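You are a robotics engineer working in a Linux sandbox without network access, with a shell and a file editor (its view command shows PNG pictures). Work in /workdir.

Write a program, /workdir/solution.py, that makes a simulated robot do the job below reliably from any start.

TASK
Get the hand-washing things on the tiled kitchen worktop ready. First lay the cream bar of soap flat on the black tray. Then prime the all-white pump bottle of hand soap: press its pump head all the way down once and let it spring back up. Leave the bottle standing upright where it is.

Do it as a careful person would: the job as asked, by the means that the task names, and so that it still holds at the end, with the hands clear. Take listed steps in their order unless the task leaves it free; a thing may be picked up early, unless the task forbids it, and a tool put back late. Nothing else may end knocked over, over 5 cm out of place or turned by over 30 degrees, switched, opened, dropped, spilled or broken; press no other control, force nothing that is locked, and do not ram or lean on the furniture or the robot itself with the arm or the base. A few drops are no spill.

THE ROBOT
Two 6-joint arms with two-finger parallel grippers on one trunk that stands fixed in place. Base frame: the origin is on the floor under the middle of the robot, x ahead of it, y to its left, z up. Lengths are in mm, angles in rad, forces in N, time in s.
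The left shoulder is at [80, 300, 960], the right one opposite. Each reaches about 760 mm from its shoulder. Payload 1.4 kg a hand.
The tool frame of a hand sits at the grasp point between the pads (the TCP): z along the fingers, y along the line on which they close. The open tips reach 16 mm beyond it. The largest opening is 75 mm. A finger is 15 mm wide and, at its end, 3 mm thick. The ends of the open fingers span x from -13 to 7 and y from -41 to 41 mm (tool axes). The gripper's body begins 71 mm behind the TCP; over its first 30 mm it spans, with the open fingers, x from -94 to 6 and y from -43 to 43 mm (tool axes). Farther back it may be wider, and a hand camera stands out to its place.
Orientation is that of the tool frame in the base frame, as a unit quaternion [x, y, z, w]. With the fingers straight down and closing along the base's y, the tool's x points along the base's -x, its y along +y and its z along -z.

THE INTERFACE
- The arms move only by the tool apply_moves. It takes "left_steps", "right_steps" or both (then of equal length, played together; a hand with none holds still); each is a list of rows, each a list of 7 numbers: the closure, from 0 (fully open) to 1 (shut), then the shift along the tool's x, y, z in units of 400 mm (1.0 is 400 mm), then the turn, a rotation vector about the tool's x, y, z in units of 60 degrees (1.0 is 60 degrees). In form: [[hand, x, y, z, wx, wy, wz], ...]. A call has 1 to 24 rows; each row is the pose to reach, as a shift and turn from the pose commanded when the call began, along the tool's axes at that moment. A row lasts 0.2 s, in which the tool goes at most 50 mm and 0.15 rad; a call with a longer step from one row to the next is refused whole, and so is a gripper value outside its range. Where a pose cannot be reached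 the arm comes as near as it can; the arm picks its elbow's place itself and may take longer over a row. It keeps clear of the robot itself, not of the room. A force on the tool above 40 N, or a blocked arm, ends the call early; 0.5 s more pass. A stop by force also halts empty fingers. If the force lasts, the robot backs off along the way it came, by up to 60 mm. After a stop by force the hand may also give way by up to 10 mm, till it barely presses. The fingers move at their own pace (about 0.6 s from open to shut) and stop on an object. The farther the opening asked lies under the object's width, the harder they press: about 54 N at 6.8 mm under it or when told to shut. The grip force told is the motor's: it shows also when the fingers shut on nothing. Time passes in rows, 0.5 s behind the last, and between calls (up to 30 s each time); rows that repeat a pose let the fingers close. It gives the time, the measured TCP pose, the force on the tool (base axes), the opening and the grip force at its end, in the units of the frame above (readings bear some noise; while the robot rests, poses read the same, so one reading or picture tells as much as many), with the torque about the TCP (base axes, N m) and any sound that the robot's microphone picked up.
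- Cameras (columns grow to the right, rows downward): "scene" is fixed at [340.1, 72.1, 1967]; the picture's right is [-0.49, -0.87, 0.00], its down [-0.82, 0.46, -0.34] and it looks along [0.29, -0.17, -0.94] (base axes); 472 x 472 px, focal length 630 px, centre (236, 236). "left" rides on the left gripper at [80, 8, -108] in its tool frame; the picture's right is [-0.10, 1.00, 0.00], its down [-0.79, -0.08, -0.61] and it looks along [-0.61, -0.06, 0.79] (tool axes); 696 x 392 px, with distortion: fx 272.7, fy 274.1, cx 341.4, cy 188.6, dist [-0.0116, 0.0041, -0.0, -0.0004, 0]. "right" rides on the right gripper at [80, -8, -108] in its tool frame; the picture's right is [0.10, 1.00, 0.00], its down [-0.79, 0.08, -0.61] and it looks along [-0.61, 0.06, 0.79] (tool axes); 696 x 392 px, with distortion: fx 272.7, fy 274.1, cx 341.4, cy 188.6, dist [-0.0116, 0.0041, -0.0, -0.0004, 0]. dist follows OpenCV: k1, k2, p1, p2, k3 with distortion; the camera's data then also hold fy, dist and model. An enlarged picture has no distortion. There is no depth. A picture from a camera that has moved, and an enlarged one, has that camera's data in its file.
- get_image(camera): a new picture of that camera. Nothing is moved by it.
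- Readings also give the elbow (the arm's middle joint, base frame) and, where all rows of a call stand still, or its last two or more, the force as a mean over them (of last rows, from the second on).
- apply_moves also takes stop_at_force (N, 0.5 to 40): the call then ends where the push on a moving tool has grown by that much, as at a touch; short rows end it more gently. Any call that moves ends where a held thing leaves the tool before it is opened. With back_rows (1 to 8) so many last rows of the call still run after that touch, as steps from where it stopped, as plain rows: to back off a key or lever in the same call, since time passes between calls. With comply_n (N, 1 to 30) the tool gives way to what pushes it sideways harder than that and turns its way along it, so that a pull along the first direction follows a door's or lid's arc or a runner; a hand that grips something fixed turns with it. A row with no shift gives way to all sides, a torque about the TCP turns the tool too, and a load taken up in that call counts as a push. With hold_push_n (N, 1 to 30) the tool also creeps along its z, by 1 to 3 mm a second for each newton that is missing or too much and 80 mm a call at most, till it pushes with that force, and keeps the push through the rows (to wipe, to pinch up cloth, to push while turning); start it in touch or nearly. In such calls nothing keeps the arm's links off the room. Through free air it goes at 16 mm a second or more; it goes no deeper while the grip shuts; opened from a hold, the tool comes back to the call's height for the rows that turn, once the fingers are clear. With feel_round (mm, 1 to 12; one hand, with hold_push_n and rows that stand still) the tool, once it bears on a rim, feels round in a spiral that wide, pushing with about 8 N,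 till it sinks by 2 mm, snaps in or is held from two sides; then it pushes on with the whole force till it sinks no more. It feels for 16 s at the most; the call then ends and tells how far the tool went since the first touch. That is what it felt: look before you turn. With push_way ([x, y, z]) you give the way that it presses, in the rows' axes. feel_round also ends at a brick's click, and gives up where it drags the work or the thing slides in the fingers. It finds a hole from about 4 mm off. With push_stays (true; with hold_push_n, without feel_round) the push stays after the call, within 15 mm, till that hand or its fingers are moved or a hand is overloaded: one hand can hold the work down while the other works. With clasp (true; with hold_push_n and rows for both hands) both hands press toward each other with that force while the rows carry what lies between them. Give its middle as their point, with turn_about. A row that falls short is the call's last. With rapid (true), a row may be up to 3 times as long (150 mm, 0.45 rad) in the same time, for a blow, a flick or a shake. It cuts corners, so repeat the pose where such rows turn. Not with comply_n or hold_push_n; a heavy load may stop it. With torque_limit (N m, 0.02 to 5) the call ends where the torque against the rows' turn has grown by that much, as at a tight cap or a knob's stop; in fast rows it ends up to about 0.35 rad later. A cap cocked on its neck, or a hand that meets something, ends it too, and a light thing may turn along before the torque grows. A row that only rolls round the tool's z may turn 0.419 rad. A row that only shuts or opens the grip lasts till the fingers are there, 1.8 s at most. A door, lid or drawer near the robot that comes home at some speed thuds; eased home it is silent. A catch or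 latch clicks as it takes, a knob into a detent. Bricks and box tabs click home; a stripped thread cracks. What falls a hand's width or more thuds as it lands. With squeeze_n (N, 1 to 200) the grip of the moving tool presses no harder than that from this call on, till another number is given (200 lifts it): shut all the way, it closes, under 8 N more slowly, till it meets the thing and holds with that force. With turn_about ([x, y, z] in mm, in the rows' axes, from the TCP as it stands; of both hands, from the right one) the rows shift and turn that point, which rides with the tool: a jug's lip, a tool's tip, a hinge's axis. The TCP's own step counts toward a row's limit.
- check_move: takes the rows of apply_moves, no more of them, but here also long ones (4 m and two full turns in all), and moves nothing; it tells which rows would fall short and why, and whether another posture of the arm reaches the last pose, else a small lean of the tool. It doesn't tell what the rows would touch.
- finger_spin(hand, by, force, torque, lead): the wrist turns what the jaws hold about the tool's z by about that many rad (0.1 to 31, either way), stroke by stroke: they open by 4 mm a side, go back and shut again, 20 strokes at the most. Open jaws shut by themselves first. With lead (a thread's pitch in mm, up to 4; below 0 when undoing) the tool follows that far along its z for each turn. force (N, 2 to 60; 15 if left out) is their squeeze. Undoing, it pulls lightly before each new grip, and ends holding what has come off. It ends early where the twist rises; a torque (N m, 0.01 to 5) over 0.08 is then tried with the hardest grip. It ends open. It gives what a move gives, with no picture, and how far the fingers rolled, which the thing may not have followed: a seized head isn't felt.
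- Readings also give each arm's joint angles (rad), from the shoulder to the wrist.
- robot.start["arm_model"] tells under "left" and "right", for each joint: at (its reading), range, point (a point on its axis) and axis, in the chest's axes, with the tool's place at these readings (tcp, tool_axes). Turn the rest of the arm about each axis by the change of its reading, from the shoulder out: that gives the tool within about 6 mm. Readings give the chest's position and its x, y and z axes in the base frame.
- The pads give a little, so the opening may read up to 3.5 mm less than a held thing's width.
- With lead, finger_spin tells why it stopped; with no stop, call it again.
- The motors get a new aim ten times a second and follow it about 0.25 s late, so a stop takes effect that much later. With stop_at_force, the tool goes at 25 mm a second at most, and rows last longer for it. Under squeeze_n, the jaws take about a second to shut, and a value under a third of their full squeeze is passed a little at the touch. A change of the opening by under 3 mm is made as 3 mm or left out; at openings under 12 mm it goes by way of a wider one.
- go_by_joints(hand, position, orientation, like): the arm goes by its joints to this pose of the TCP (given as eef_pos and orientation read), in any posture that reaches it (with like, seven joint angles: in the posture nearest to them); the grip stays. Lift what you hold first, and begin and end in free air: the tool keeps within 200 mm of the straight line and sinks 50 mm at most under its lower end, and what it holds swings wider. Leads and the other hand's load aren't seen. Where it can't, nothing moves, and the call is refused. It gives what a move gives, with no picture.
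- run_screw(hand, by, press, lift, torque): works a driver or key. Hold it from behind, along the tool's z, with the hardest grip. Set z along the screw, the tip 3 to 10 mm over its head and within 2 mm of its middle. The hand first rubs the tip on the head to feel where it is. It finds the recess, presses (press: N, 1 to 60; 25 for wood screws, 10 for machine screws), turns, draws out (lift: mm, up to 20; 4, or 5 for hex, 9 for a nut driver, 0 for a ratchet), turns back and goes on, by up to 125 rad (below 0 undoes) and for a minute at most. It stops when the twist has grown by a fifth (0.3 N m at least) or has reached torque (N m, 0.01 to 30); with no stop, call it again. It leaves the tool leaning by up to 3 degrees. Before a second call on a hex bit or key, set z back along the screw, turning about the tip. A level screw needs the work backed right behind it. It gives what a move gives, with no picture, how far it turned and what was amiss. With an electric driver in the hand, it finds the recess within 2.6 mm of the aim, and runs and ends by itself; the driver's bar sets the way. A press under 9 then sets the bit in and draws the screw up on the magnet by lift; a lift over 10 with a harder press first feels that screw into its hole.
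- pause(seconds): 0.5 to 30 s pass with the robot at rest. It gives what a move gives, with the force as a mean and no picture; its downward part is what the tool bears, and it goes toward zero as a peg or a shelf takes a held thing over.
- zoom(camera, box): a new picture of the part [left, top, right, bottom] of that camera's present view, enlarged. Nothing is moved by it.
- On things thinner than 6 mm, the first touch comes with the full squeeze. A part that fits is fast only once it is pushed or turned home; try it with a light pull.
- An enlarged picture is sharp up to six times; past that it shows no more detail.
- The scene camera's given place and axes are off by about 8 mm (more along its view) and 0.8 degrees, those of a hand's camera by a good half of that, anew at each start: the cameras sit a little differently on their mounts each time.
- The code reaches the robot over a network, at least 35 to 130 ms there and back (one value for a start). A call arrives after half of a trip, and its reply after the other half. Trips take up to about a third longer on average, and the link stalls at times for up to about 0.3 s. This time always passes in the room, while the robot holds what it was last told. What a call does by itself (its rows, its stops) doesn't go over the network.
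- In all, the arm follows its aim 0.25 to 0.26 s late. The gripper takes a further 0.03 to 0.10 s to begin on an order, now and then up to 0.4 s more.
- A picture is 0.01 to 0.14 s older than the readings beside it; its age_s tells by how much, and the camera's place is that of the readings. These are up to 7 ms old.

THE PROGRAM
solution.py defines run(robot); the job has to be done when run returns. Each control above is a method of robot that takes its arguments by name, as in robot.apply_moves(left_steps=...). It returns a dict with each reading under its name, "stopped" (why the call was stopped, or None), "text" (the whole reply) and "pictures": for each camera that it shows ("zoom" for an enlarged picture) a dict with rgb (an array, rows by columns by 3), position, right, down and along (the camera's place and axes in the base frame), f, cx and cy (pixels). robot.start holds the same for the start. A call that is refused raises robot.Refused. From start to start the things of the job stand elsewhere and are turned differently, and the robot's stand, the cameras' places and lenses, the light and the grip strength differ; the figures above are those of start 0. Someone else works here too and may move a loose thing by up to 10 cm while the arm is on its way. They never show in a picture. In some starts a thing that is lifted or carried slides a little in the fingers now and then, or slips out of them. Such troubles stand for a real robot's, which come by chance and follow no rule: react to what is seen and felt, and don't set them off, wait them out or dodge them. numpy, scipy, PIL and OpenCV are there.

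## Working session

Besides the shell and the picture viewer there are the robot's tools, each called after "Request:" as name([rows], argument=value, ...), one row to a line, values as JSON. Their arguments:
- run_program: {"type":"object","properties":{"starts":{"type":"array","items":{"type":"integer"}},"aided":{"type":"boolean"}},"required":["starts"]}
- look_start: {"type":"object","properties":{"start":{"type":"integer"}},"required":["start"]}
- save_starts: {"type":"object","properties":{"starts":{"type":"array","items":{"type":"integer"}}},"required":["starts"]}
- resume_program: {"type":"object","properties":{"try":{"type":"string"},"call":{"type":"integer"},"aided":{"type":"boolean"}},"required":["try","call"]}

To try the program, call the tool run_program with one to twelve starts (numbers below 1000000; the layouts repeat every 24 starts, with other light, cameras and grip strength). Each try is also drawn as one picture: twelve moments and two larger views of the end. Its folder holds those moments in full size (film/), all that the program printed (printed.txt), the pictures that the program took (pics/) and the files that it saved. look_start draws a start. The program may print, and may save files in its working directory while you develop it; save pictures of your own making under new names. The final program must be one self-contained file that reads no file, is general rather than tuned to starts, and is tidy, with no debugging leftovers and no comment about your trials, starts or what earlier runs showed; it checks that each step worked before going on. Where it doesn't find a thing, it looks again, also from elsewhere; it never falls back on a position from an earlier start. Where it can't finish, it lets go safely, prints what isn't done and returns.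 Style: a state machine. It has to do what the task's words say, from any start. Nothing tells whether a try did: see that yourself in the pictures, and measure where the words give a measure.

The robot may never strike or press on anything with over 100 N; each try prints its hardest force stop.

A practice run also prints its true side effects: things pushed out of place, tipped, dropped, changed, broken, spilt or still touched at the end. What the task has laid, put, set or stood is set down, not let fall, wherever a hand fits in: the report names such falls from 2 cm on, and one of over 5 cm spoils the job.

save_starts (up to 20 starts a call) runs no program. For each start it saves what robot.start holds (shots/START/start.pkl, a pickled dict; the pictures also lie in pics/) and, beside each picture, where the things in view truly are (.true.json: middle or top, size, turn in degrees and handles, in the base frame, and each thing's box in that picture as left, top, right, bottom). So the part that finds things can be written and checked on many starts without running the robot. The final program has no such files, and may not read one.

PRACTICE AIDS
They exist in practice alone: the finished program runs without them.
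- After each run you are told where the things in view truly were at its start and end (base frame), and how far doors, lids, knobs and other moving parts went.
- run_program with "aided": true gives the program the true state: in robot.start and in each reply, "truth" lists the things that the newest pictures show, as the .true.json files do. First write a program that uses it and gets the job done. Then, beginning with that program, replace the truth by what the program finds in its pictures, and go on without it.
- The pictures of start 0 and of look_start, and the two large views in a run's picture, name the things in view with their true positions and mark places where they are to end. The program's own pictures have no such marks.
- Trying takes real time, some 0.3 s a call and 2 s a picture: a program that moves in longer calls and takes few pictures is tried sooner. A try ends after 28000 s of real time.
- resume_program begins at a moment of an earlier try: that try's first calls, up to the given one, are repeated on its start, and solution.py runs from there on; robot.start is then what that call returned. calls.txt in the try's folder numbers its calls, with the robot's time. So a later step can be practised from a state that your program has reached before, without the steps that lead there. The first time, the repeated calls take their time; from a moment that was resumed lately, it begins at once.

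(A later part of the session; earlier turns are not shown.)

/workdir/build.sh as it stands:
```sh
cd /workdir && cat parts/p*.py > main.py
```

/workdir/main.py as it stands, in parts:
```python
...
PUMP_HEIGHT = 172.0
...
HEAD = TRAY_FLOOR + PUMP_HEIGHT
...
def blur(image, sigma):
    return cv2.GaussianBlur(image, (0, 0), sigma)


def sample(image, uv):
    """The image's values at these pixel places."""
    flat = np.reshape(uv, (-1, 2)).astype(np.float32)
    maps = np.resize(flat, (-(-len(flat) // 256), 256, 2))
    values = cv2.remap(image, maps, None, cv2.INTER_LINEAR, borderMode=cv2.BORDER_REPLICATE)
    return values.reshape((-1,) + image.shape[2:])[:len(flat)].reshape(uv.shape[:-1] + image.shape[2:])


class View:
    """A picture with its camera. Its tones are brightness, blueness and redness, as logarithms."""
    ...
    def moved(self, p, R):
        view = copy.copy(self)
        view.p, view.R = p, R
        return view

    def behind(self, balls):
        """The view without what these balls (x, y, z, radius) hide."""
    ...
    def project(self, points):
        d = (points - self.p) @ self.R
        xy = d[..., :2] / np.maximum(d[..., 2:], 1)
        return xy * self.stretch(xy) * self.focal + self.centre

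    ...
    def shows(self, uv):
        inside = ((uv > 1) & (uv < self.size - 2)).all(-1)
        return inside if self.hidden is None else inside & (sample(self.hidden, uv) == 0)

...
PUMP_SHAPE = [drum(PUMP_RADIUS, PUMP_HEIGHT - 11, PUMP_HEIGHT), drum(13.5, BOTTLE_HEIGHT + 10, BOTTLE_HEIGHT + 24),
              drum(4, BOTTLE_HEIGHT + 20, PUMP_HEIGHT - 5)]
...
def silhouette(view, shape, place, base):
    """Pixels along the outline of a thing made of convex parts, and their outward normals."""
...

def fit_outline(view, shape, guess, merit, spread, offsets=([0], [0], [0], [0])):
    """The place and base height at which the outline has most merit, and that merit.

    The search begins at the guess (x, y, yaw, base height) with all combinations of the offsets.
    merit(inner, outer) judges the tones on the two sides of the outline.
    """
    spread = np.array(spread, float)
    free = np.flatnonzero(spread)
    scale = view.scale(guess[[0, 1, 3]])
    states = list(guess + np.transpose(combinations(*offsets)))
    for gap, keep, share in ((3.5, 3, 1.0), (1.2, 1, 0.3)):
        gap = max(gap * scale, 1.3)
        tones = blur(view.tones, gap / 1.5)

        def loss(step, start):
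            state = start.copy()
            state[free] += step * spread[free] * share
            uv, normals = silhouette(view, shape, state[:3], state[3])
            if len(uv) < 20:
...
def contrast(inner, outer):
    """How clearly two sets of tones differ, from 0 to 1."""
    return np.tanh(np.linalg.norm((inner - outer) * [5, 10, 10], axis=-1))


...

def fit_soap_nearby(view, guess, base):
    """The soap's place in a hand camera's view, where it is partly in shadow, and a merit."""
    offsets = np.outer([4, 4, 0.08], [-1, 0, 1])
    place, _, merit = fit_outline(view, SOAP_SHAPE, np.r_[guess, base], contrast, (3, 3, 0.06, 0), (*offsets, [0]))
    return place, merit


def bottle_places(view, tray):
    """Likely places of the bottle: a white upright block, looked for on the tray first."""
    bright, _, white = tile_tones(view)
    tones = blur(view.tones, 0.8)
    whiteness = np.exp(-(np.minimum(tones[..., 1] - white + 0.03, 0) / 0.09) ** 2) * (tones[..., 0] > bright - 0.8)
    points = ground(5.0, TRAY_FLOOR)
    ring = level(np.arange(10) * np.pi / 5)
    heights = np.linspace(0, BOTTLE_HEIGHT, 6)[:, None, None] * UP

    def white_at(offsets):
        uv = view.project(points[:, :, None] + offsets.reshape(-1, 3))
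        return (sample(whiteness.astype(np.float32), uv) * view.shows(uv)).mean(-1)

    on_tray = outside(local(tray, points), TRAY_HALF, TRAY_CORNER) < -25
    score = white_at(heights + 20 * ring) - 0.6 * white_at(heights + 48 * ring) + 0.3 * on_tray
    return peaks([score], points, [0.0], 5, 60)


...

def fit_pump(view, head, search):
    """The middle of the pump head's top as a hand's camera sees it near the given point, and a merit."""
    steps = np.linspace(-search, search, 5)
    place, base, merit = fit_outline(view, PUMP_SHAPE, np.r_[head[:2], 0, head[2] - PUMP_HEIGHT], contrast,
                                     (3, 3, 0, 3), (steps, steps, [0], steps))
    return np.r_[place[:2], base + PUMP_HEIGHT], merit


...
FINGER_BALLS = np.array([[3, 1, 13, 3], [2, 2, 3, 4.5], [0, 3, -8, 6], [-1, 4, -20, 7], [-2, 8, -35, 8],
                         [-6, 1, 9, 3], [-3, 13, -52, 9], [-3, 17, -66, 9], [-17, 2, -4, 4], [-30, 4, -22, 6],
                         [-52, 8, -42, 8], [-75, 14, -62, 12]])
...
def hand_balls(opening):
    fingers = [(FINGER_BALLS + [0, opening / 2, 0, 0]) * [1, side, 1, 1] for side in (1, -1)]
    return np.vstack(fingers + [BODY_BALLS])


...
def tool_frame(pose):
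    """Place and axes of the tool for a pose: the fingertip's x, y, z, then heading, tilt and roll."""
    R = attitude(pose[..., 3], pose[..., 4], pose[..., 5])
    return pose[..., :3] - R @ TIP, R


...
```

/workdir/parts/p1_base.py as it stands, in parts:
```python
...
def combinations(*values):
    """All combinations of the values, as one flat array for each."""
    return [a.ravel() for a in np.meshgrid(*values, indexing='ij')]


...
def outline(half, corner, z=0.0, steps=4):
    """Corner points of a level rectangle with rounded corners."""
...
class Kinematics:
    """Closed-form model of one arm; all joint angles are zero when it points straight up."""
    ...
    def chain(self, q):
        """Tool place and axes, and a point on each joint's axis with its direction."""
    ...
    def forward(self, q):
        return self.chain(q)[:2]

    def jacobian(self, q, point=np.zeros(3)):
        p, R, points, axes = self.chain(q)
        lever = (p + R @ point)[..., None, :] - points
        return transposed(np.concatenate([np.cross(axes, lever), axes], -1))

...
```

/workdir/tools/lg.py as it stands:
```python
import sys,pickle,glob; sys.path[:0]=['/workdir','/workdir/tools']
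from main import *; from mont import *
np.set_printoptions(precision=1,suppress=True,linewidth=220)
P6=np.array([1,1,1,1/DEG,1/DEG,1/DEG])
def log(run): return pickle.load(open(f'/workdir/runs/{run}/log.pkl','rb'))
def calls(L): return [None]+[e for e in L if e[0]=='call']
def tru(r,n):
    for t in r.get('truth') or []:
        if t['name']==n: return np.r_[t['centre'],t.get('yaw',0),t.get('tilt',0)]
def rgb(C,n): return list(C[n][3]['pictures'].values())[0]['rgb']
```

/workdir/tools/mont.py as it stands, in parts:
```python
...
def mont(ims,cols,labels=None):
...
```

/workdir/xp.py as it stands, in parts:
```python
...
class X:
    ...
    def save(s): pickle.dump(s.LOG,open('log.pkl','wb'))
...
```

```bash
cd /workdir && grep -v "settle\|grip\|look" runs/018_start0/trace.txt | cut -c1-150 | awk '/> aim/{f=1} f' | head -60; echo; grep -h "soap \[" runs/018_start[023]/trace.txt | grep -v tray | cut -c1-100; grep -h -A1 "watch" runs/018_start2/trace.txt | grep -v "^--" | paste - - | tr -s ' ' | head -30
```

```text
> aim 113  
    116 watch [ 0.9 -0.  -0.1] 0.7 0.93
    116       [ 0.   0.  -0.5] 0.87 0.64
    119 watch [ 0.9 -0.1 -0.1] 0.69 0.83
    119       [ 0.  -0.  -0.2] 0.87 0.64
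    120 pump [0.6 5.  6.7] 0.82
    125 pump [-0.9 -1.2  2.5] 0.84
    132 pump [ 1.1  6.7 -6.6] 0.66
  TROUBLE the pump head is not where it was
> recover 132 right 
> survey 135  
   soap [ 699.8 -244.     4.7] tray [ 723.5 -185.6   87.1] bottle [ 729.1 -137.1   84.2] | true [ 703. -263.  897.    4.    0.] [ 729. -204.  889.   8
> aim 139  
    142 watch [ 1.1  0.  -0.1] 0.7 0.93
    142       [ 0.1 -0.1 -0.2] 0.87 0.64
    145 watch [ 1.1 -0.1 -0.1] 0.69 0.82
    145       [ 0.1 -0.1 -0. ] 0.87 0.64
    146 pump [-3.2  1.2  6.2] 0.83
    153 pump [2.4 1.9 2.3] 0.82
    160 pump [ 2.8 -2.7  5.2] 0.68
> press 166 right  [ 734.1 -134.  1074.7   43.7   88.     0. ]
    167 touch [-5.3  0.9 -0.8  0.1  0.4 -0.3]
   STOP 168 stopped in row 12 (right hand): the arm was blocked (hand on something outside); the commanded pose is now the
    168 pressed [ -6.6  -1.4 -42.4   0.4  -1.3   1.2] 26.73
  TROUBLE the fingers have slipped off the pump head
> recover 168 right 
> survey 172  
   soap [ 699.8 -244.     4.7] tray [ 723.6 -185.5   87.1] bottle [ 729.5 -134.9   81.7] | true [ 703. -263.  897.    4.    0.] [ 729. -204.  889.   8
> aim 176  
    179 watch [ 1.  -0.1 -0.1] 0.7 0.93
    179       [-0.  -0.   0.3] 0.88 0.63
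    182 watch [ 1.  -0.2 -0.1] 0.69 0.83
    182       [-0.1 -0.1 -0.2] 0.88 0.63
    183 pump [-2.2  3.2  7.1] 0.82
    190 pump [ 1.5 -0.8  1.3] 0.82
    195 pump [ 2.3 -2.4  5.3] 0.67
> press 201 right  [ 734.  -132.1 1074.7   43.9   88.     0. ]
    202 touch [-5.2 -0.4  2.5  0.   0.7 -0.7]
   STOP 203 stopped in row 12 (right hand): the arm was blocked (hand on something outside); the commanded pose is now the
    203 pressed [ -4.5  -0.5 -18.5   0.2   1.   -0.6] 26.66
  TROUBLE the fingers have slipped off the pump head
> recover 203 right 
> survey 207  
   soap [ 700.1 -244.2    4.3] tray [ 723.6 -185.5   87.1] bottle [ 729.1 -134.2   -7.9] | true [ 703. -263.  897.    4.    0.] [ 729. -204.  889.   8
> aim 211  
    214 watch [ 1.1 -0.  -0.1] 0.7 0.92
    214       [ 0.1 -0.   0.1] 0.87 0.63
    217 watch [ 1.  -0.2 -0.1] 0.69 0.83
    217       [-0.   0.  89.9] 0.87 0.63
    218 pump [0.2 5.  6.8] 0.83
    221 pump [ 0.8 -0.2  2.8] 0.84
    228 pump [10.9  6.7  2.3] 0.82
  TROUBLE the pump head is not where it was
> recover 228 right 
> survey 231  
   soap [ 699.9 -244.     4.6] tray [ 723.7 -185.5   87.1] bottle [ 729.  -134.2   82.3] | true [ 703. -263.  897.    4.    0.] [ 729. -204.  889.   8
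> aim 235  
    238 watch [ 1.  -0.  -0.1] 0.7 0.92
    238       [ 0.1 -0.1 89.8] 0.87 0.63
    241 watch [ 1.  -0.2 -0.1] 0.69 0.83

    42 soap [ 6.4 -6.6  1.1] 0.73 1.0
    78 soap [-4.  -0.8  3.2] 0.7 1.0
    47 soap [-2.   5.3  1. ] 0.65 1.0
    65 soap [-0.7  2.6 -0.2] 0.85 0.8
    84 soap [-5.1 -1.7 -1.7] 0.86 1.0
    112 soap [-8.5  2.8 10.5] 0.63 1.0
    125 soap [-8.6  2.8 10.6] 0.63 1.0
    137 soap [-4.3 -1.2  2.4] 0.69 1.0
    48 soap [-3.6  2.5 -0.1] 0.68 1.0
    78 soap [-4.2 -0.6  0.4] 0.6 1.0
    90 soap [-3.9 -1.3 -0.1] 0.57 1.0
    102 soap [-4.4 -1.2  0.6] 0.57 1.0
    114 soap [-3.7 -1.   0.2] 0.57 1.0
    126 soap [-4.3 -0.9  0.2] 0.58 1.0
    138 soap [-3.8 -0.5  1. ] 0.58 1.0
    150 soap [-4.  -0.9  0.9] 0.57 1.0
    162 soap [-3.9 -1.1  0.4] 0.58 1.0
    174 soap [-4.5 -1.   0.6] 0.59 1.0
    186 soap [-4.4 -0.7  1.4] 0.61 1.0
 24 watch [-0.1 0.3 -0.2] 0.63 1.0	 24 [ 0. 0. 89.5] 0.64 0.6
 28 watch [-0.2 0.4 -0.2] 0.59 0.93	 28 [ 0. -0.2 -0.9] 0.64 0.6
 30 watch [-0.1 0.3 -0.2] 0.56 1.0	 30 [-0. -0.2 -0.8] 0.64 0.6
 32 watch [-0.1 0.4 -0.2] 0.58 1.0	 32 [ 0. -0.3 89.2] 0.63 0.6
 34 watch [-0.1 0.4 -0.2] 0.63 1.0	 34 [ 0. -0.1 -0.8] 0.64 0.6
 46 watch [-0.1 0.4 -0.2] 0.63 1.0	 46 [0. 0. 0.] 0.64 0.6
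 64 watch [-0.1 0.4 -0.2] 0.63 1.0	 64 [ 0.1 -0.2 -1. ] 0.64 0.6
 83 watch [-0. 0.4 -0.2] 0.63 1.0	 83 [ 0. -0. 90.1] 0.65 0.6
 93 watch [-0.1 0.4 -0.2] 0.63 1.0	 93 [ 0. -0.1 0. ] 0.65 0.6
 98 watch [-0.1 0.5 -0.2] 0.63 1.0	 98 [ 0.1 -0. 0.1] 0.64 0.6
 111 watch [-0.1 0.3 -0.2] 0.63 1.0	 111 [ 0. 0.1 -0.1] 0.65 0.6
 124 watch [-0.2 0.4 -0.2] 0.63 1.0	 124 [ 0. -0.2 -0.8] 0.65 0.6
 136 watch [-0. 0.4 -0.2] 0.63 1.0	 136 [-0. -0.2 -0.7] 0.64 0.6
 147 watch [-0. 0.4 -0.2] 0.63 1.0	 147 [-0. -0.2 -0.7] 0.65 0.6
 149 watch [-0.1 0.3 -0.2] 0.55 0.83	 149 [-0. -0.1 -0.7] 0.64 0.6
 158 watch [-0.1 0.3 -0.2] 0.55 0.8	 158 [ 0.1 -0.1 -0.6] 0.64 0.6
 170 watch [-0.1 0.3 -0.1] 0.63 1.0	 170 [-0.1 -0.1 0.1] 0.63 0.6
 172 watch [-0.1 0.4 -0.2] 0.6 0.95	 172 [-0.1 -0.3 -0. ] 0.64 0.6
 175 watch [-0.2 0.3 -0.1] 0.59 0.88	 175 [ 0. -0.3 0. ] 0.65 0.6
 193 watch [-0. 0.4 -0.2] 0.63 1.0	 193 [ 0.1 -0.2 -0.1] 0.64 0.6
 195 watch [-0.1 0.4 -0.2] 0.6 0.95	 195 [ 0.1 -0.2 -0. ] 0.63 0.6
 198 watch [-0. 0.3 -0.2] 0.59 0.88	 198 [-0. 0. -0.] 0.65 0.6
 216 watch [-0. 0.4 -0.2] 0.63 1.0	 216 [ 0.1 -0.2 0.1] 0.64 0.6
 218 watch [-0. 0.3 -0.2] 0.6 0.95	 218 [ 0.1 -0.1 0.1] 0.64 0.6
 221 watch [-0.1 0.3 -0.2] 0.59 0.88	 221 [-0. -0.1 0.2] 0.64 0.6
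```

```bash
cd /workdir && cat > tools/ov.py <<'E'
from lg import *
def hview(L,C,n):
    """hand view at call n with finger mask, the layout in force, the pose"""
    e=[x for x in L if x[0] in('pic',) and x[5]==n][0]; lk=[x for x in L if x[0]=='look' and x[6]==n]
    pic=list(C[n][3]['pictures'].values())[0]
    v=View(pic).moved(e[3],e[4]); pose=e[6]
    if lk: v=v.moved(lk[0][4],lk[0][5]); pose=lk[0][7]
    op=[c for c in C[1:n] if e[1]+'_opening' in c[3]][-1][3][e[1]+'_opening']
    p,R=tool_frame(pose); f=hand_balls(op)[:2*len(FINGER_BALLS)]
    v=v.behind(np.c_[p+f[:,:3]@R.T,f[:,3]+3])
    lay=[x for x in L if x[0]=='state' and x[2]<=n][-1][3]
    return v,lay,pose,pic['rgb']
def draw(rgb,v,items,centre,half=80,k=3):
    u=np.clip(v.project(centre),half,v.size-half).astype(int); o=u-half
    im=cv2.resize(np.ascontiguousarray(rgb[o[1]:o[1]+2*half,o[0]:o[0]+2*half]),None,fx=k,fy=k,interpolation=cv2.INTER_CUBIC)
    for shape,place,base,col in items:
        for x in (silhouette(v,shape,place,base)[0]-o+.5)*k: cv2.circle(im,(int(x[0]),int(x[1])),1,col,-1)
    return im
E
cat > /tmp/a.py <<'E'
import sys; sys.path.insert(0,'/workdir/tools')
from ov import *
L=log('018_start0'); C=calls(L); ims=[]
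for ns in ((120,125,132),(146,153,160)):
  head=None
  for n,s in zip(ns,(10,6,3)):
    v,lay,pose,im=hview(L,C,n)
    if head is None: head=np.r_[lay.bottle[:2],HEAD]
    seen,m=fit_pump(v,head,s); print(n,pose*P6,seen,round(m,2))
    ims.append(draw(im,v,[(PUMP_SHAPE,head*[1,1,0],head[2]-172,(0,0,255)),(PUMP_SHAPE,seen*[1,1,0],seen[2]-172,(255,0,0))],head,half=70))
    head=seen
save('/workdir/view/a.png',mont(ims,3))
E
python /tmp/a.py
```

```text
120 [ 667.5 -195.5 1076.6   44.1   87.9    0. ] [ 729.7 -132.2 1063.7] 0.82
125 [ 701.2 -160.6 1083.2   43.6   87.9    0.2] [ 728.8 -133.3 1066.2] 0.84
132 [ 729.6 -130.4 1095.7   43.6   88.5   -0.6] [ 729.9 -126.7 1059.6] 0.66
146 [ 669.  -196.4 1080.5   43.8   88.6   -0.2] [ 725.9 -135.9 1063.2] 0.83
153 [ 696.7 -162.9 1084.3   43.8   87.8    0.1] [ 728.3 -134.  1065.5] 0.82
160 [ 731.3 -131.2 1086.2   43.6   87.9    0.2] [ 731.2 -136.7 1070.7] 0.68
```

View /workdir/view/a.png

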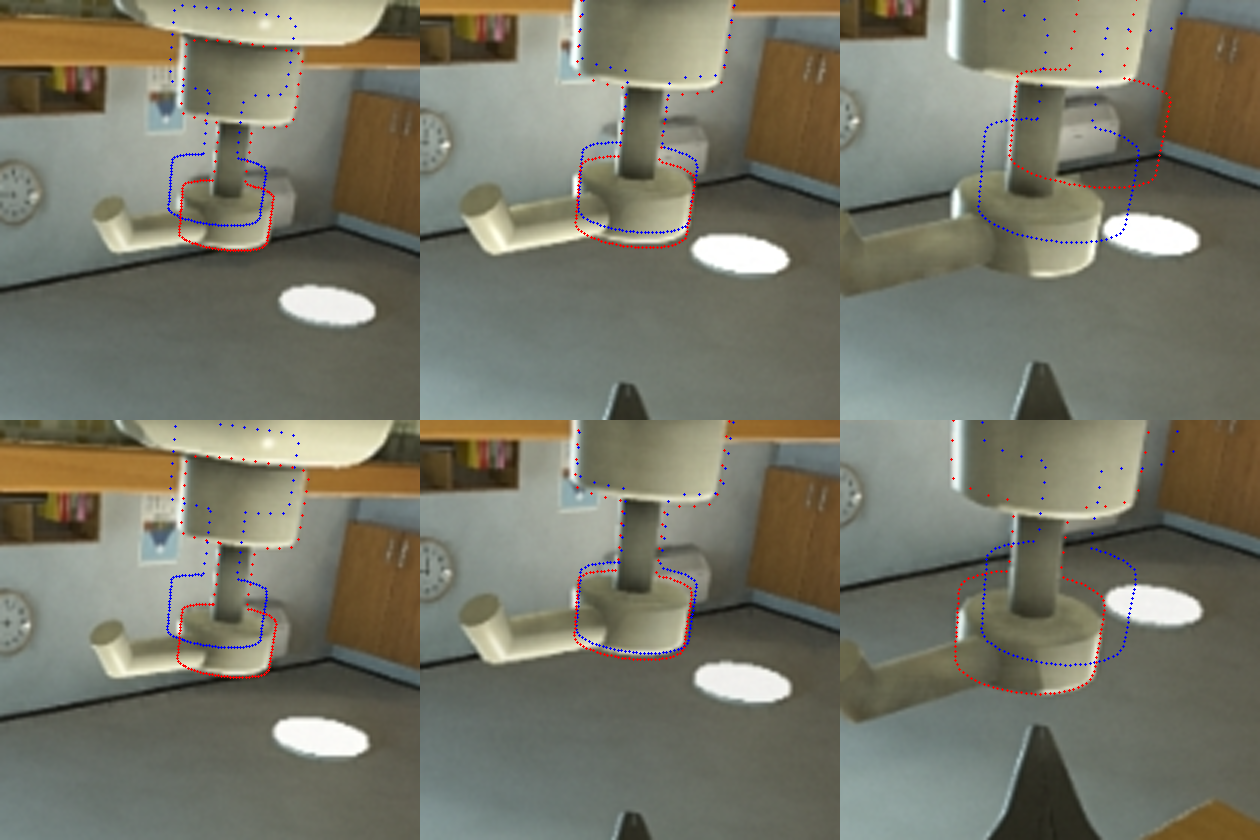

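```bash
cd /workdir && cat > /tmp/a.py <<'E'
import sys; sys.path.insert(0,'/workdir/tools')
from ov import *
L=log('018_start0'); n=0
K=Kinematics(L[0][1],'right')
for e in L:
    if e[0]=='call': n+=1; last=e
    if e[0]=='send' and 146<=n<=169:
        print(n,len(e[4]),'aim',e[4][-1]/DEG,'q-aim',(e[5]-e[4][-1])/DEG,'tcp',K.forward(e[5])[0],'F',last[3]['right_force'],'t',last[3]['clock'],[l[:150] for l in last[3]['text'].split('\n') if 'reach' in l or 'short' in l])
print(K.STRAIGHT/DEG,K.low/DEG,K.high/DEG)
E
python /tmp/a.py; grep -A25 "> aim 139" runs/018_start0/trace.txt | grep settle
```

```text
147 7 aim [ -0.4  46.4  60.7  -7.  -42.8  -4.4] q-aim [-0.3 -0.7  0.9 -0.7 -0.7  0. ] tcp [ 708.7 -196.  1052.3] F [-12.3, 0.0, -2.3] t 186.0 []
148 3 aim [ -0.2  46.2  60.1  -6.7 -42.3  -4.3] q-aim [-0.3 -0.4  0.8 -0.6 -0.7 -0. ] tcp [ 709.8 -195.  1055.3] F [-4.1, 0.1, -1.7] t 187.2 []
149 3 aim [ -0.2  45.8  60.2  -6.8 -42.3  -4.2] q-aim [-0.1 -0.1  0.6 -0.3 -0.3 -0.1] tcp [ 710.1 -193.3 1056.3] F [-3.3, 0.0, -1.4] t 188.3 []
150 3 aim [ -0.4  45.6  60.4  -7.1 -42.7  -4.2] q-aim [-0.1 -0.1  1.1 -0.9  0.  -0.1] tcp [ 709.9 -195.8 1055.7] F [10.7, 0.9, 0.6] t 189.6 []
151 3 aim [ -0.4  45.5  59.9  -6.4 -43.1  -4.1] q-aim [-0.1  0.2  0.9 -0.7  0.  -0.2] tcp [ 709.7 -195.  1056.4] F [-2.4, -0.7, -1.4] t 190.8 []
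152 3 aim [ -0.4  45.3  60.1  -6.7 -43.   -4.1] q-aim [-0.   0.5  0.1  0.1  0.  -0.2] tcp [ 709.7 -193.7 1059.1] F [-2.5, 0.9, -2.0] t 191.9 []
154 10 aim [  2.8  61.   35.    4.7 -39.6  -4. ] q-aim [-0.  -1.  -0.2 -0.5 -0.2 -0.1] tcp [ 746.1 -162.4 1056.7] F [5.7, 0.3, 3.4] t 194.8 []
155 3 aim [  2.7  60.9  35.5   4.7 -39.6  -4. ] q-aim [-0.  -0.9  0.6 -0.6 -0.2 -0.1] tcp [ 745.5 -163.8 1046.3] F [-0.8, -0.6, 0.6] t 195.9 []
156 3 aim [  2.7  60.9  34.7   4.9 -39.6  -4.1] q-aim [-0.   0.8 -2.4  1.4 -0.3 -0.2] tcp [ 747.9 -163.8 1047.9] F [6.2, 0.0, 2.3] t 197.1 []
157 3 aim [  2.7  59.1  37.6   2.8 -39.5  -4. ] q-aim [ 0.   1.1 -1.3  0.5 -0.3 -0.3] tcp [ 746.8 -163.8 1044.3] F [-6.0, -0.8, -2.6] t 198.3 []
158 3 aim [  2.7  58.8  36.6   3.7 -39.5  -3.9] q-aim [-0.1  0.9  0.4 -0.4 -0.3 -0.1] tcp [ 745.6 -165.1 1045.2] F [-1.6, -0.7, -1.9] t 199.4 []
159 3 aim [  2.8  59.1  34.8   4.7 -39.5  -4. ] q-aim [-0.1  1.2 -0.6  0.4 -0.2  0. ] tcp [ 746.1 -164.  1054.2] F [8.0, 0.1, 0.4] t 200.6 []
161 5 aim [  2.2  63.8  28.6   8.4 -40.3  -4.4] q-aim [ 0.3 -0.7  0.6  0.1  0.5  0.3] tcp [ 749.2 -165.7 1049.1] F [4.8, 0.0, 3.1] t 202.4 []
162 3 aim [  2.   63.4  28.3   8.  -40.6  -4.5] q-aim [ 0.2  0.3 -0.3  0.1  0.3  0.2] tcp [ 751.  -167.4 1051.7] F [4.4, -0.4, 1.0] t 203.6 []
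163 3 aim [  2.1  62.5  29.1   7.9 -40.4  -4.5] q-aim [ 0.2 -0.3  2.4 -1.4  0.1  0.2] tcp [ 748.6 -167.5 1048.6] F [-10.6, 0.7, -4.3] t 204.8 []
164 3 aim [  2.2  63.1  26.5   9.4 -40.2  -4.4] q-aim [ 0.1  2.7 -2.7  2.3 -0.   0.1] tcp [ 751.  -167.6 1047.9] F [11.5, 0.3, 0.5] t 205.9 []
165 4 aim [  2.2  60.1  31.6   5.7 -40.1  -4.3] q-aim [ 0.2 -1.9  2.2 -2.   0.1  0.2] tcp [ 744.2 -167.  1086.2] F [-14.2, -0.8, -3.6] t 207.3 []
166 6 aim [  2.2  64.6  26.6  10.  -40.2  -4.4] q-aim [ 0.1  0.2 -0.7 -0.1  0.1  0.1] tcp [ 751.4 -167.9 1048.7] F [8.0, 0.4, 1.9] t 209.1 []
167 13 aim [  2.6  58.6  41.   -1.4 -40.   -4. ] q-aim [-0.1 -1.2  1.7  0.  -0.1 -0.2] tcp [ 742.8 -165.3 1043.8] F [-17.7, -1.0, -3.8] t 212.2 []
168 24 aim [  2.5  57.9  43.   -0.1 -40.   -4.1] q-aim [-0.2 -0.5  7.  -6.3 -0.5  0. ] tcp [ 739.7 -167.3 1004.3] F [-11.9, 0.2, 0.4] t 215.2 []
169 6 aim [  0.8  50.9  55.5  -5.7 -42.   -4.4] q-aim [ 0.1  1.7 -3.7  5.5  0.5  0.3] tcp [ 723.8 -181.7 1026. ] F [6.4, 0.3, 0.7] t 217.0 []
13.760785111791238 [-148.   -88.    13.8  -88.   -88.  -118. ] [173. 118. 175.  88.  88. 118.]
   settle 144 [ 1.3 -0.7 -5.4] -> [ 2.   0.1  1.4  0.1  0.6 -0.2] 1
   settle 152 [-0.3 -1.1 -6.6] -> [ 0.4  1.3  0.6  0.1 -0.2  0.1] 5
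   settle 159 [-0.2  1.6  4.2] -> [ 0.1  0.1  1.8 -0.1 -0.1  0.2] 5
   settle 166 [ 0.4  1.4 -7.6] -> [ 2.5 -0.6 -7.6 -0.  -0.7  0.6] 5
   settle 181 [ 0.4 -0.6 -7.4] -> [ 1.2  2.  -0.6  0.2  0.2 -0.1] 1
```

```bash
cd /workdir && cat > /tmp/a.py <<'E'
import sys; sys.path.insert(0,'/workdir/tools')
from ov import *
L=log('018_start0'); n=0
K=Kinematics(L[0][1],'right')
for e in L:
    if e[0]=='call': n+=1; last=e
    if e[0]=='send' and (146<=n<=167 or 80<n<92):
        r=last[3]; q=e[5]; W=np.r_[r['right_force'],np.array(r['right_torque'])*1000]
        d=K.jacobian(q).T@W/STIFFNESS   # q - true aim
        true=q-d; mine=e[4][-1]
        print(n,'bend %.0f'%((mine[2]-K.STRAIGHT)/DEG),'q-true',d/DEG,'true-mine',(true-mine)/DEG,K.forward(true)[0]-K.forward(mine)[0],'fk err',K.forward(q)[0]-r['right_eef_pos'])
E
python /tmp/a.py
```

```text
81 bend 42 q-true [0.1 0.2 0.2 1.1 0.1 0.1] true-mine [-0.1 -0.2 -0.5 -0.8 -0.   0.2] [4.7 2.6 7.4] fk err [-0.1  0.2  0.4]
82 bend 42 q-true [-0.5  0.3  0.3  1.6  1.1 -0.3] true-mine [ 0.5  0.3 -0.9 -1.4 -1.2  0.5] [ 2.1 12.6  5.8] fk err [-0.3 -0.1 -0.3]
83 bend 42 q-true [-0.1  0.2 -0.2 -2.8 -0.   0.3] true-mine [ 0.1  0.7 -0.2  2.6 -0.2 -0.2] [ -8.5  -4.4 -10.5] fk err [-0.3 -0.1 -0.6]
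84 bend 42 q-true [ 0.5  0.  -0.8 -6.6 -1.7  1. ] true-mine [-0.5  1.   0.6  6.   1.3 -1. ] [-17.2 -23.7 -24.1] fk err [-0.3  0.1 -0.2]
85 bend 42 q-true [-0.3 -0.3 -1.1 -8.1  0.1  0.4] true-mine [ 0.3  1.   1.3  7.5 -0.4 -0.4] [-31.3 -17.2 -31.5] fk err [-0.4 -0.1 -0.3]
86 bend 35 q-true [-0.1  1.2  0.8  2.2 -0.2  0. ] true-mine [-0.1 -0.   0.5 -2.2  0.1 -0.1] [5.9 2.6 2.1] fk err [-0.5 -0.2 -0.2]
87 bend 34 q-true [-0.   0.4 -0.3 -4.8 -0.5  0.2] true-mine [-0.2  1.2  0.1  5.9  0.5 -0.2] [-16.9 -15.7 -23.7] fk err [ 0.  -0.3 -0. ]
88 bend 35 q-true [  0.2  -0.6  -1.5 -11.1  -0.9   0.3] true-mine [-0.4  2.   1.4 12.2  0.8 -0.3] [-40.8 -37.  -48.5] fk err [-0.3  0.1 -0.6]
90 bend 45 q-true [ 0.3  0.  -1.  -8.4 -0.7  0.7] true-mine [-0.1  1.1  1.3  9.1  0.8 -0.5] [-34.2 -22.9 -35.3] fk err [-0.5  0.5 -0.2]
147 bend 47 q-true [ 0.9  0.2  1.5  7.4 -7.7  1.9] true-mine [-1.3 -0.9 -0.6 -8.1  7.  -1.8] [ 22.9 -32.2  41.6] fk err [-0.3 -0.6 -0.2]
148 bend 46 q-true [ 0.4  0.5  0.8  3.6 -2.8  0.6] true-mine [-0.7 -0.9 -0.  -4.1  2.2 -0.6] [  8.8 -13.7  23.2] fk err [-0.1 -0.7 -0.4]
149 bend 46 q-true [ 0.3  0.4  0.6  2.7 -2.   0.3] true-mine [-0.4 -0.5 -0.1 -3.   1.7 -0.3] [ 6.8 -8.3 15.7] fk err [-0.3  0.3 -0. ]
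150 bend 47 q-true [-0.4  0.5 -0.8 -4.8  6.2 -1.6] true-mine [ 0.3 -0.6  2.   3.8 -6.2  1.5] [-23.3  16.9 -17.5] fk err [-0.1 -0.1  0.1]
151 bend 46 q-true [-0.2  0.4  0.5  2.  -0.8 -0.2] true-mine [ 0.  -0.2  0.4 -2.7  0.8  0. ] [ 3.8 -1.4  8. ] fk err [ 0.2 -0.8  0. ]
152 bend 46 q-true [ 0.6  0.7  0.7  2.9 -2.   0.3] true-mine [-0.6 -0.2 -0.6 -2.8  2.  -0.5] [  8.7 -12.   16. ] fk err [-0.3  0.1 -0.6]
154 bend 21 q-true [-0.4 -1.2 -1.1 -5.6  2.8 -0.8] true-mine [ 0.4  0.2  0.9  5.1 -3.   0.7] [-15.7  10.5 -24.2] fk err [-0.1 -0.1 -0.3]
155 bend 22 q-true [-0.2 -0.4 -0.2 -0.5 -0.2 -0.1] true-mine [ 0.2 -0.6  0.8 -0.2 -0.1  0. ] [-1.8  2.4  1.2] fk err [-0.3 -0.2 -0.1]
156 bend 21 q-true [-0.6 -0.7 -0.9 -5.3  3.5 -1. ] true-mine [ 0.6  1.5 -1.5  6.7 -3.8  0.8] [-16.6  15.1 -26.6] fk err [-0.3  0.1 -0.1]
157 bend 24 q-true [ 0.2  0.8  0.9  5.  -2.8  0.4] true-mine [-0.2  0.3 -2.3 -4.4  2.5 -0.7] [12.3 -8.  29.1] fk err [-0.4  0.4 -1.2]
158 bend 23 q-true [-0.2  0.7  0.6  2.3 -0.5 -0.2] true-mine [ 0.1  0.1 -0.2 -2.7  0.2  0.1] [3.7 0.6 9.2] fk err [-0.1 -0.5 -0.8]
159 bend 21 q-true [-0.7  0.3 -0.4 -4.1  4.7 -1.1] true-mine [ 0.6  0.8 -0.3  4.6 -4.9  1.2] [-16.7  17.8 -20.8] fk err [-0.1 -0.6 -0.2]
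161 bend 15 q-true [-0.5 -1.1 -1.  -4.8  2.8 -0.1] true-mine [ 0.8  0.4  1.5  4.8 -2.3  0.4] [-15.   14.3 -30.8] fk err [-0.3  0.1 -0.1]
162 bend 15 q-true [-0.7 -0.2 -0.4 -2.8  3.2 -0.6] true-mine [ 0.9  0.5  0.1  2.9 -2.9  0.8] [-11.8  17.1 -14.4] fk err [-0.2 -0.4  0.4]
163 bend 15 q-true [ 1.3  1.3  1.5  8.9 -6.4  1.7] true-mine [ -1.1  -1.7   0.8 -10.3   6.5  -1.6] [ 21.2 -29.7  49.4] fk err [-0.1  0.1 -0.7]
164 bend 13 q-true [-0.9  0.6 -0.2 -5.3  6.8 -1.5] true-mine [ 1.   2.1 -2.5  7.6 -6.8  1.6] [-24.1  26.8 -26.9] fk err [-0.4 -0.1  0.8]
165 bend 18 q-true [ 1.   0.4  1.2  9.  -8.3  2.3] true-mine [ -0.8  -2.3   1.  -11.    8.4  -2.1] [ 20.6 -30.7  59. ] fk err [ 0.  -0.5 -1.5]
166 bend 13 q-true [-0.6 -0.3 -0.7 -5.3  4.5 -0.9] true-mine [ 0.7  0.5 -0.1  5.2 -4.4  1. ] [-18.2  17.2 -20. ] fk err [-0.2 -0.6 -0.2]
167 bend 27 q-true [  1.2   0.7   1.9  11.  -10.    2.2] true-mine [ -1.3  -1.9  -0.2 -11.    9.9  -2.3] [ 26.3 -40.2  63.6] fk err [-0.4  0.5 -0.5]
```

```bash
cd /workdir && cat runs/017_start0/trace.txt | cut -c1-120; cat > /tmp/a.py <<'E'
import sys; sys.path.insert(0,'/workdir/tools')
from ov import *
R=[]
for run in('018_start0','018_start2','018_start3'):
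  L=log(run); Ks={h:Kinematics(L[0][1],h) for h in('left','right')}
  for e in L:
    if e[0]=='send' and not e[6] and len(e[4])<24:
        K=Ks[e[1]]; a=e[4][-1]; q=e[5]
        D=lambda q: np.linalg.norm(K.chain(q)[2][3]-K.chain(q)[2][1])
        still=np.abs(e[3]-a).max()<1e-9
        R.append(np.r_[(a[2]-K.STRAIGHT)/DEG,D(q)-D(a),(q-a)/DEG,still,(q-e[2])/DEG,(a-e[3])/DEG])
R=np.array(R)
for lo,hi in((0,16),(16,25),(25,35),(35,50),(50,70),(70,130)):
    m=(R[:,0]>lo)&(R[:,0]<=hi); print(lo,hi,m.sum(),'dD mean %.2f sd %.2f'%(R[m,1].mean(),R[m,1].std()),'joint sd',R[m,2:8].std(0))
m=R[:,8]>0; print('still calls: motion',m.sum()); print(np.c_[R[m,0],R[m,9:15]][:14])
E
python /tmp/a.py
```

```text
84 0.6  -3,  7 e 1.5 |  -3,  8 e 1.4 |   3,-13 e 0.4 |   3,-13 e 0.4 |  -2,  8 e-0.3 |  -2,  8 e-0.3
84 0.45  -0,  7 e 0.2 |  -0,  7 e 0.2 |   2,-12 e 1.1 |   2,-12 e 1.1 |  -2,  3 e 0.7 |  -2,  3 e 0.7
84 0.38  -2,  7 e 1.8 |  -2,  7 e 1.8 |   1,-15 e 3.1 |   1,-15 e 3.1 |  -2,  2 e 1.8 |  -2,  2 e 1.8
84 0.32  -2,  8 e 2.6 |  -2,  7 e 2.6 |   1, -8 e 0.6 |   1, -7 e 0.6 |  -2, 10 e 0.3 |  -2, 10 e 0.3
84 0.27  -1,  5 e 1.4 |  -1,  5 e 1.3 |   2,-12 e 1.2 |   2,-11 e 0.8 |  -2,  5 e 1.2 |  -2,  5 e 1.2
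84 0.22  -1,  8 e 1.6 |  -1,  9 e 1.6 |   2,-13 e 1.2 |   2,-13 e 1.2 |  -3, 11 e 0.5 |  -3, 11 e 0.5
84 0.17  -2,  6 e 3.0 |  -2,  6 e 3.0 |   3,-11 e 0.5 |   3,-10 e 0.6 |   0, -5 e-0.7 |   0, -5 e-0.7
84 0.12  -1,  0 e 2.2 |  -1,  0 e 2.2 |   0,-10 e 3.9 |   0,-10 e 3.9 |  -1,  5 e 1.9 |  -1,  5 e 1.9
back [5.3 0.5 3.2]
50 0.6  -0,  4 e-0.3 |  -0,  4 e-0.3 |   3, -6 e-0.1 |   3, -6 e-0.1 |  -3,  8 e 0.3 |  -3,  8 e 0.3
50 0.45  -0,  5 e 0.7 |  -0,  5 e 0.7 |   3, -8 e-0.5 |   3, -8 e-0.5 |  -3,  5 e-0.1 |  -3,  4 e-0.1
50 0.38   0,  5 e-0.3 |   0,  5 e-0.3 |   1,-12 e 0.4 |   1,-11 e 0.4 |  -3,  6 e 0.4 |  -3,  6 e 0.4
50 0.32   1,  6 e-1.0 |   1,  6 e-1.0 |   2, -5 e-0.9 |   2, -5 e-0.8 |  -2,  7 e 0.1 |  -2,  6 e 0.2
50 0.27  -1,  6 e 1.6 |  -1,  5 e 1.5 |   2, -9 e-0.1 |   2, -9 e-0.2 |  -0,  7 e-1.7 |  -0,  6 e-1.7
50 0.22  -1,  5 e 0.7 |  -0,  5 e 0.4 |   0,-11 e 0.7 |   0,-11 e 0.7 |   0,  4 e-0.9 |   0,  4 e-0.9
50 0.17  -0,  6 e 0.3 |  -0,  6 e 0.3 |   1, -8 e-2.8 |   1, -9 e-2.7 |  -1, -2 e 0.1 |  -1, -2 e 0.1
50 0.12  -1,  4 e 1.7 |  -1,  4 e 1.6 |   2,-10 e-0.2 |   2,-10 e-0.2 |  -4,  5 e 1.1 |  -4,  5 e 1.1
back [3.8 0.3 0.9]
0 16 30 dD mean -0.35 sd 0.86 joint sd [0.2 1.3 1.8 1.4 0.3 0.2]
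16 25 83 dD mean -0.14 sd 0.96 joint sd [0.2 1.  1.2 1.1 0.3 0.2]
25 35 42 dD mean -0.21 sd 0.90 joint sd [0.1 1.  0.8 1.1 0.4 0.2]
35 50 130 dD mean -0.50 sd 1.19 joint sd [0.2 0.8 0.7 0.9 0.4 0.2]
50 70 39 dD mean -0.47 sd 1.22 joint sd [0.2 0.7 0.5 1.1 0.3 0.3]
70 130 122 dD mean 0.38 sd 3.06 joint sd [0.2 0.7 0.9 1.4 0.4 0.3]
still calls: motion 44
[[102.1   0.    0.1  -0.1   0.1   0.    0. ]
 [ 12.2  -0.1   1.4  -2.7   1.2  -0.1   0.1]
 [ 35.9   0.    0.    0.    0.    0.    0. ]
 [102.1   0.1  -0.1   0.3   0.    0.    0. ]
 [ 42.3   0.1  -0.2   0.3   0.    0.1   0. ]
 [ 32.1   0.   -0.2   0.8  -0.4   0.    0. ]
 [102.1  -0.1  -0.1   0.    0.   -0.1   0. ]
 [102.1   0.    0.    0.    0.    0.1   0. ]
 [102.1   0.    0.    0.    0.    0.    0. ]
 [102.1   0.1   0.    0.2   0.1   0.    0.1]
 [102.1   0.    0.    0.    0.    0.    0.2]
 [102.1   0.    0.    0.    0.1   0.    0. ]
 [102.1   0.    0.    0.2   0.    0.1   0. ]
 [102.1   0.    0.    0.1   0.   -0.1   0. ]]
```

```bash
cd /workdir && cat > /tmp/a.py <<'E'
import sys; sys.path.insert(0,'/workdir/tools')
from ov import *
ims=[]
for run,ns in (('018_start0',(42,78)),('018_start2',(47,65,84,112)),('018_start3',(48,78))):
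  L=log(run); C=calls(L)
  for n in ns:
    v,lay,pose,im=hview(L,C,n)
    pl,m=fit_soap_nearby(v,lay.soap,lay.soap_base)
    ims.append(draw(im,v,[(SOAP_SHAPE,lay.soap,lay.soap_base,(0,0,255)),(SOAP_SHAPE,pl,lay.soap_base,(255,0,0))],np.r_[lay.soap[:2],892],half=90,k=2))
save('/workdir/view/a.png',mont(ims,4))
E
python /tmp/a.py; grep -v "watch\|^    [0-9]*       " runs/018_start2/trace.txt | sed -n '/> choose/,/> survey 10/p' | cut -c1-170 | head -48
```

```text
> choose 42  
> pick 42 right Hold(tilt=0.8552113334772214, along=-19, cost=7, height=5.0) [[610.1  56.4 885.   34.1  49.    0. ]]
   grip 43 right 0 74.9
   settle 45 [-1.3 -2.8 -4.3] -> [ 0.6  0.7 -2.9  0.  -0.1 -0.2] 1
   look 47 right True pose [580.8  34.1 914.8  33.9  48.6  -0.6] moved [ 1.4 -1.9 -0.1 -0.2 -0.3 -0.4] 1.5s
    47 soap [-2.   5.3  1. ] 0.65 1.0
   settle 48 [-0.5 -0.4  0.8] -> [-0.5 -0.4  0.8  0.  -0.1 -0.1] 0
   grip 49 right 1 0.0
  TROUBLE the right hand does not hold the soap
> recover 49 right 
> survey 52  
   soap [699.6 126.5  44.3] tray [ 631.5 -273.7  103. ] bottle [ 643.4 -321.1   15.3] | true [ 704.  144.  892. -134.    0.] [ 636. -260.  890.  -77.    0.] [ 647. -309. 
> choose 56  
> push 56 left  [[750.5  75.6 889.  -15.2  62.   65. ]
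 [689.  137.1 889.  -15.2  62.   65. ]]
   grip 57 left 1 0.0
   settle 63 [ 1.   0.4 12.7] -> [-0.6 -0.6 -4.6 -0.  -0.4  0.1] 5
   look 65 left True pose [746.7  77.6 913.8 -15.1  61.3  65.4] moved [-3.3  2.6 -0.6  0.1 -0.3  0.3] 1.4s
    65 soap [-0.7  2.6 -0.2] 0.85 0.8
   settle 71 [0.3 0.2 2.9] -> [ 1.5  0.   4.3  0.   1.  -0.1] 5
> survey 76  
   soap [675.1 154.5  33.8] tray [ 631.5 -273.8  103. ] bottle [ 643.4 -321.3   14.3] | true [ 679.  172.  892. -145.    0.] [ 636. -260.  890.  -77.    0.] [ 647. -309. 
> choose 80  
> pick 80 left Hold(tilt=0.8377580409572782, along=-14, cost=4, height=5.0) [[663.4 146.7 885.   27.8  48.    0. ]]
   grip 81 left 0 74.9
   settle 82 [0.1 0.8 0.1] -> [ 0.1  0.8  0.1 -0.2 -0.3  0.1] 0
   look 84 left True pose [630.6 132.  919.1  27.6  47.7   0.1] moved [-0.   1.8  0.5  0.  -0.   0.1] 1.4s
    84 soap [-5.1 -1.7 -1.7] 0.86 1.0
   settle 89 [-4.2  1.2 -1.9] -> [-1.3  0.2 -0.8  0.3 -0.4  0.3] 4
   grip 90 left 1 48.6
> carry 90 left 
   settle 92 [-3.9  1.8  1.7] -> [-7.2  3.2 -1.5  0.1 -0.1  0.1] 1
   look 95 left True pose [566.7  56.2 912.5  25.5  47.3   0.8] moved [2.2 1.7 0.1 0.  0.  0. ] 1.3s
> put 95 left  [[567.3  54.  885.   25.2  48.    0. ]]
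   settle 97 [0.8 0.1 4.3] -> [-0.3 -0.6  1.  -0.3 -0.  -0.4] 1
    99 put [ 3.6 -1.2 -1.  -0.5  0.9 -0.9]
   grip 100 left 0.21 58.6
> survey 103  
> choose 107  
> pick 107 right Hold(tilt=0.8028514559173916, along=-8, cost=2, height=5.0) [[583.9  59.7 885.   29.8  46.    0. ]]
   grip 108 right 0 74.9
   settle 110 [-1.2 -2.5 -4.7] -> [-0.2  0.6 -1.2 -0.1 -0.3 -0.1] 1
   look 112 right True pose [553.1  42.9 918.1  29.8  45.6  -0.1] moved [ 0.6  0.4 -0.4  0.1 -0.1  0. ] 1.4s
    112 soap [-8.5  2.8 10.5] 0.63 1.0
  TROUBLE the soap is not where it was
> recover 112 right 
> survey 115  
   soap [590.8  63.7  29.8] tray [ 631.6 -273.8  103. ] bottle [ 643.4 -321.1   15.1] | true [ 594.   80.  892. -150.    0.] [ 636. -260.  890.  -77.    0.] [ 647. -309. 
```

View /workdir/view/a.png

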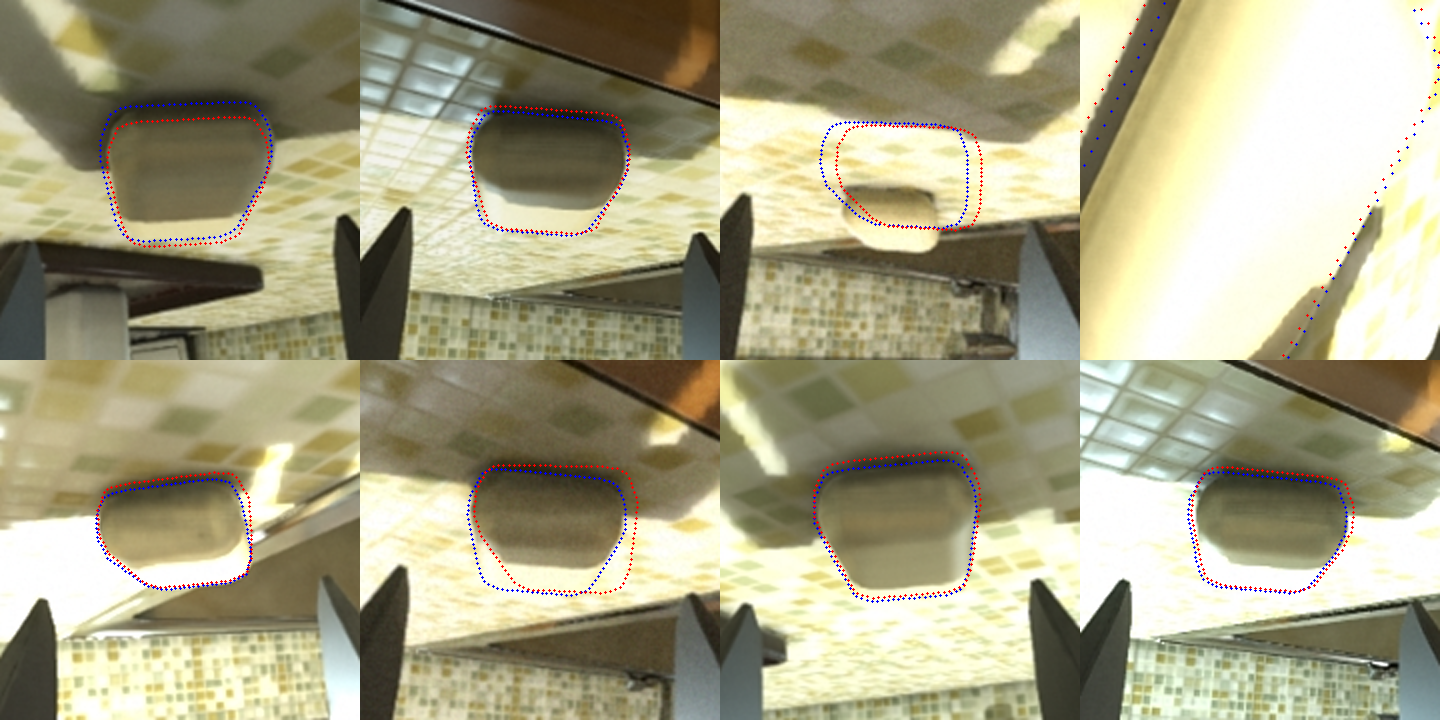

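```bash
cd /workdir && cat > tools/ed.py <<'E'
def sub(path, old, new):
    path='/workdir/parts/'+{1:'p1_base',2:'p2_vision',3:'p3_tiles',4:'p4_arm',5:'p5_plan',6:'p6_job'}[path]+'.py' if isinstance(path,int) else path
    s=open(path).read()
    assert s.count(old)==1, (path, s.count(old), old)
    open(path,'w').write(s.replace(old,new))
def cut(path, first, nxt, new):
    """replace from the text `first` up to (not including) `nxt`"""
    path='/workdir/parts/'+{1:'p1_base',2:'p2_vision',3:'p3_tiles',4:'p4_arm',5:'p5_plan',6:'p6_job'}[path]+'.py' if isinstance(path,int) else path
    s=open(path).read()
    assert s.count(first)==1, (path, s.count(first), first)
    a=s.index(first); b=len(s) if nxt is None else s.index(nxt,a+1)
    open(path,'w').write(s[:a]+new+s[b:])
E
python - <<'E'
import sys; sys.path.insert(0,'/workdir/tools')
from ed import *
cut(2,'def fit_soap_nearby','def bottle_places','')
cut(2,'def fit_pump(',None,'''def fit_pump(view, head):
    """The middle of the pump head's top as a hand's camera sees it near the given point, and a merit."""
    def merit(inner, outer):
        hues = inner[..., 1:] - np.median(inner[..., 1:], -2, keepdims=True)
        return contrast(inner, outer) - np.tanh((hues ** 2).sum(-1) / 0.15 ** 2)

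    guess = np.r_[head[:2], 0, head[2] - PUMP_HEIGHT]
    uv, normals = silhouette(view, PUMP_SHAPE, guess[:3], guess[3])
    if len(uv) < 40:
        return head, 0.0
    scale = view.scale(head)
    tones, steps = blur(view.tones, scale), np.arange(-20, 20.1, 1.0) * scale
    shifts = np.transpose(combinations(steps, steps))[:, None]
    merits = merit(sample(tones, uv + shifts - 2 * scale * normals), sample(tones, uv + shifts + 2 * scale * normals))
    ray = view.ray(view.project(head) + shifts[(merits * view.shows(uv + shifts)).mean(1).argmax(), 0])
    guess[[0, 1, 3]] += view.p + ray * np.linalg.norm(head - view.p) / np.linalg.norm(ray) - head
    place, base, merit = fit_outline(view, PUMP_SHAPE, guess, merit, (3, 3, 0, 3), gaps=(1.5, 0.8))
    return np.r_[place[:2], base + PUMP_HEIGHT], merit
''')
sub(2,"offsets=([0], [0], [0], [0])):","offsets=([0], [0], [0], [0]), gaps=(3.5, 1.2)):")
sub(2,"for gap, keep, share in ((3.5, 3, 1.0), (1.2, 1, 0.3)):","for gap, keep, share in zip(gaps, (3, 1), (1.0, 0.3)):")
sub(2,"merit(inner, outer) judges the tones on the two sides of the outline.","merit(inner, outer) judges the tones at a coarse and then a fine gap to both sides of the outline.")
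E
sh build.sh; cat > /tmp/a.py <<'E'
import sys,time; sys.path.insert(0,'/workdir/tools')
from ov import *
ims=[]
for run in sys.argv[1:]:
  L=log(run); C=calls(L); st=None
  for e in L:
    if e[0]=='state': st=e[1]
    if e[0]=='pic' and st in('aim','press'):
        n=e[5]; v,lay,pose,im=hview(L,C,n); head=np.r_[lay.bottle[:2],HEAD]; t=time.time()
        seen,m=fit_pump(v,head); t=time.time()-t
        bad=max(fit_pump(v,head+d*R)[1] for R in [v.R[:,0]] for d in (-45,45))
        if len(ims)<24: ims.append(draw(im,v,[(PUMP_SHAPE,seen*[1,1,0],seen[2]-172,(255,0,0))],seen,half=60,k=2)); print(n,'back %3.0f'%np.linalg.norm(pose[:2]-head[:2]),seen-head,round(m,2),round(bad,2),end=' |')
save('/workdir/view/a.png',mont(ims,6))
E
python /tmp/a.py 018_start2 018_start0
```

```text
176 back  84 [-0.5  3.7 -5.8] 0.56 0.64 |183 back  60 [ 0.6  1.2 -6. ] 0.55 0.51 |199 back  83 [-0.5  3.  -4.6] 0.62 0.63 |203 back  53 [ 2.4 -0.8 -5.7] 0.53 0.37 |206 back   2 [13.3 -7.4 -2.5] 0.68 0.43 |222 back  84 [-9.3  9.6 -5.1] 0.62 0.63 |227 back  53 [ 0.7  1.  -6.2] 0.53 0.54 |230 back   2 [12.2 -7.4 -3.1] 0.7 0.42 |240 back   4 [ 7.7 -3.4 -4. ] 0.68 0.43 |120 back  85 [-2.6  1.8  5.7] 0.73 0.46 |125 back  36 [1.4 6.  9.8] 0.69 0.41 |132 back   7 [ -2.3  -3.  -12.7] 0.72 0.43 |146 back  84 [-0.   4.7  7.1] 0.74 0.43 |153 back  41 [-0.1  3.9  8.7] 0.66 0.42 |160 back   6 [ -3.6  -4.1 -14.3] 0.73 0.38 |183 back  84 [1.6 7.7 8. ] 0.73 0.47 |190 back  40 [1.  4.4 9.1] 0.67 0.41 |195 back   6 [ -2.1  -2.6 -14.2] 0.72 0.38 |218 back  85 [2.7 8.  7.6] 0.75 0.47 |221 back  37 [ 1.9  6.  10.1] 0.7 0.4 |228 back  10 [13.2 12.9 13. ] 0.69 0.4 |242 back  85 [0.6 6.  5.6] 0.74 0.39 |246 back  43 [0.9 5.3 9.5] 0.68 0.45 |252 back  10 [ -2.   -2.2 -13.3] 0.72 0.37 |
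```

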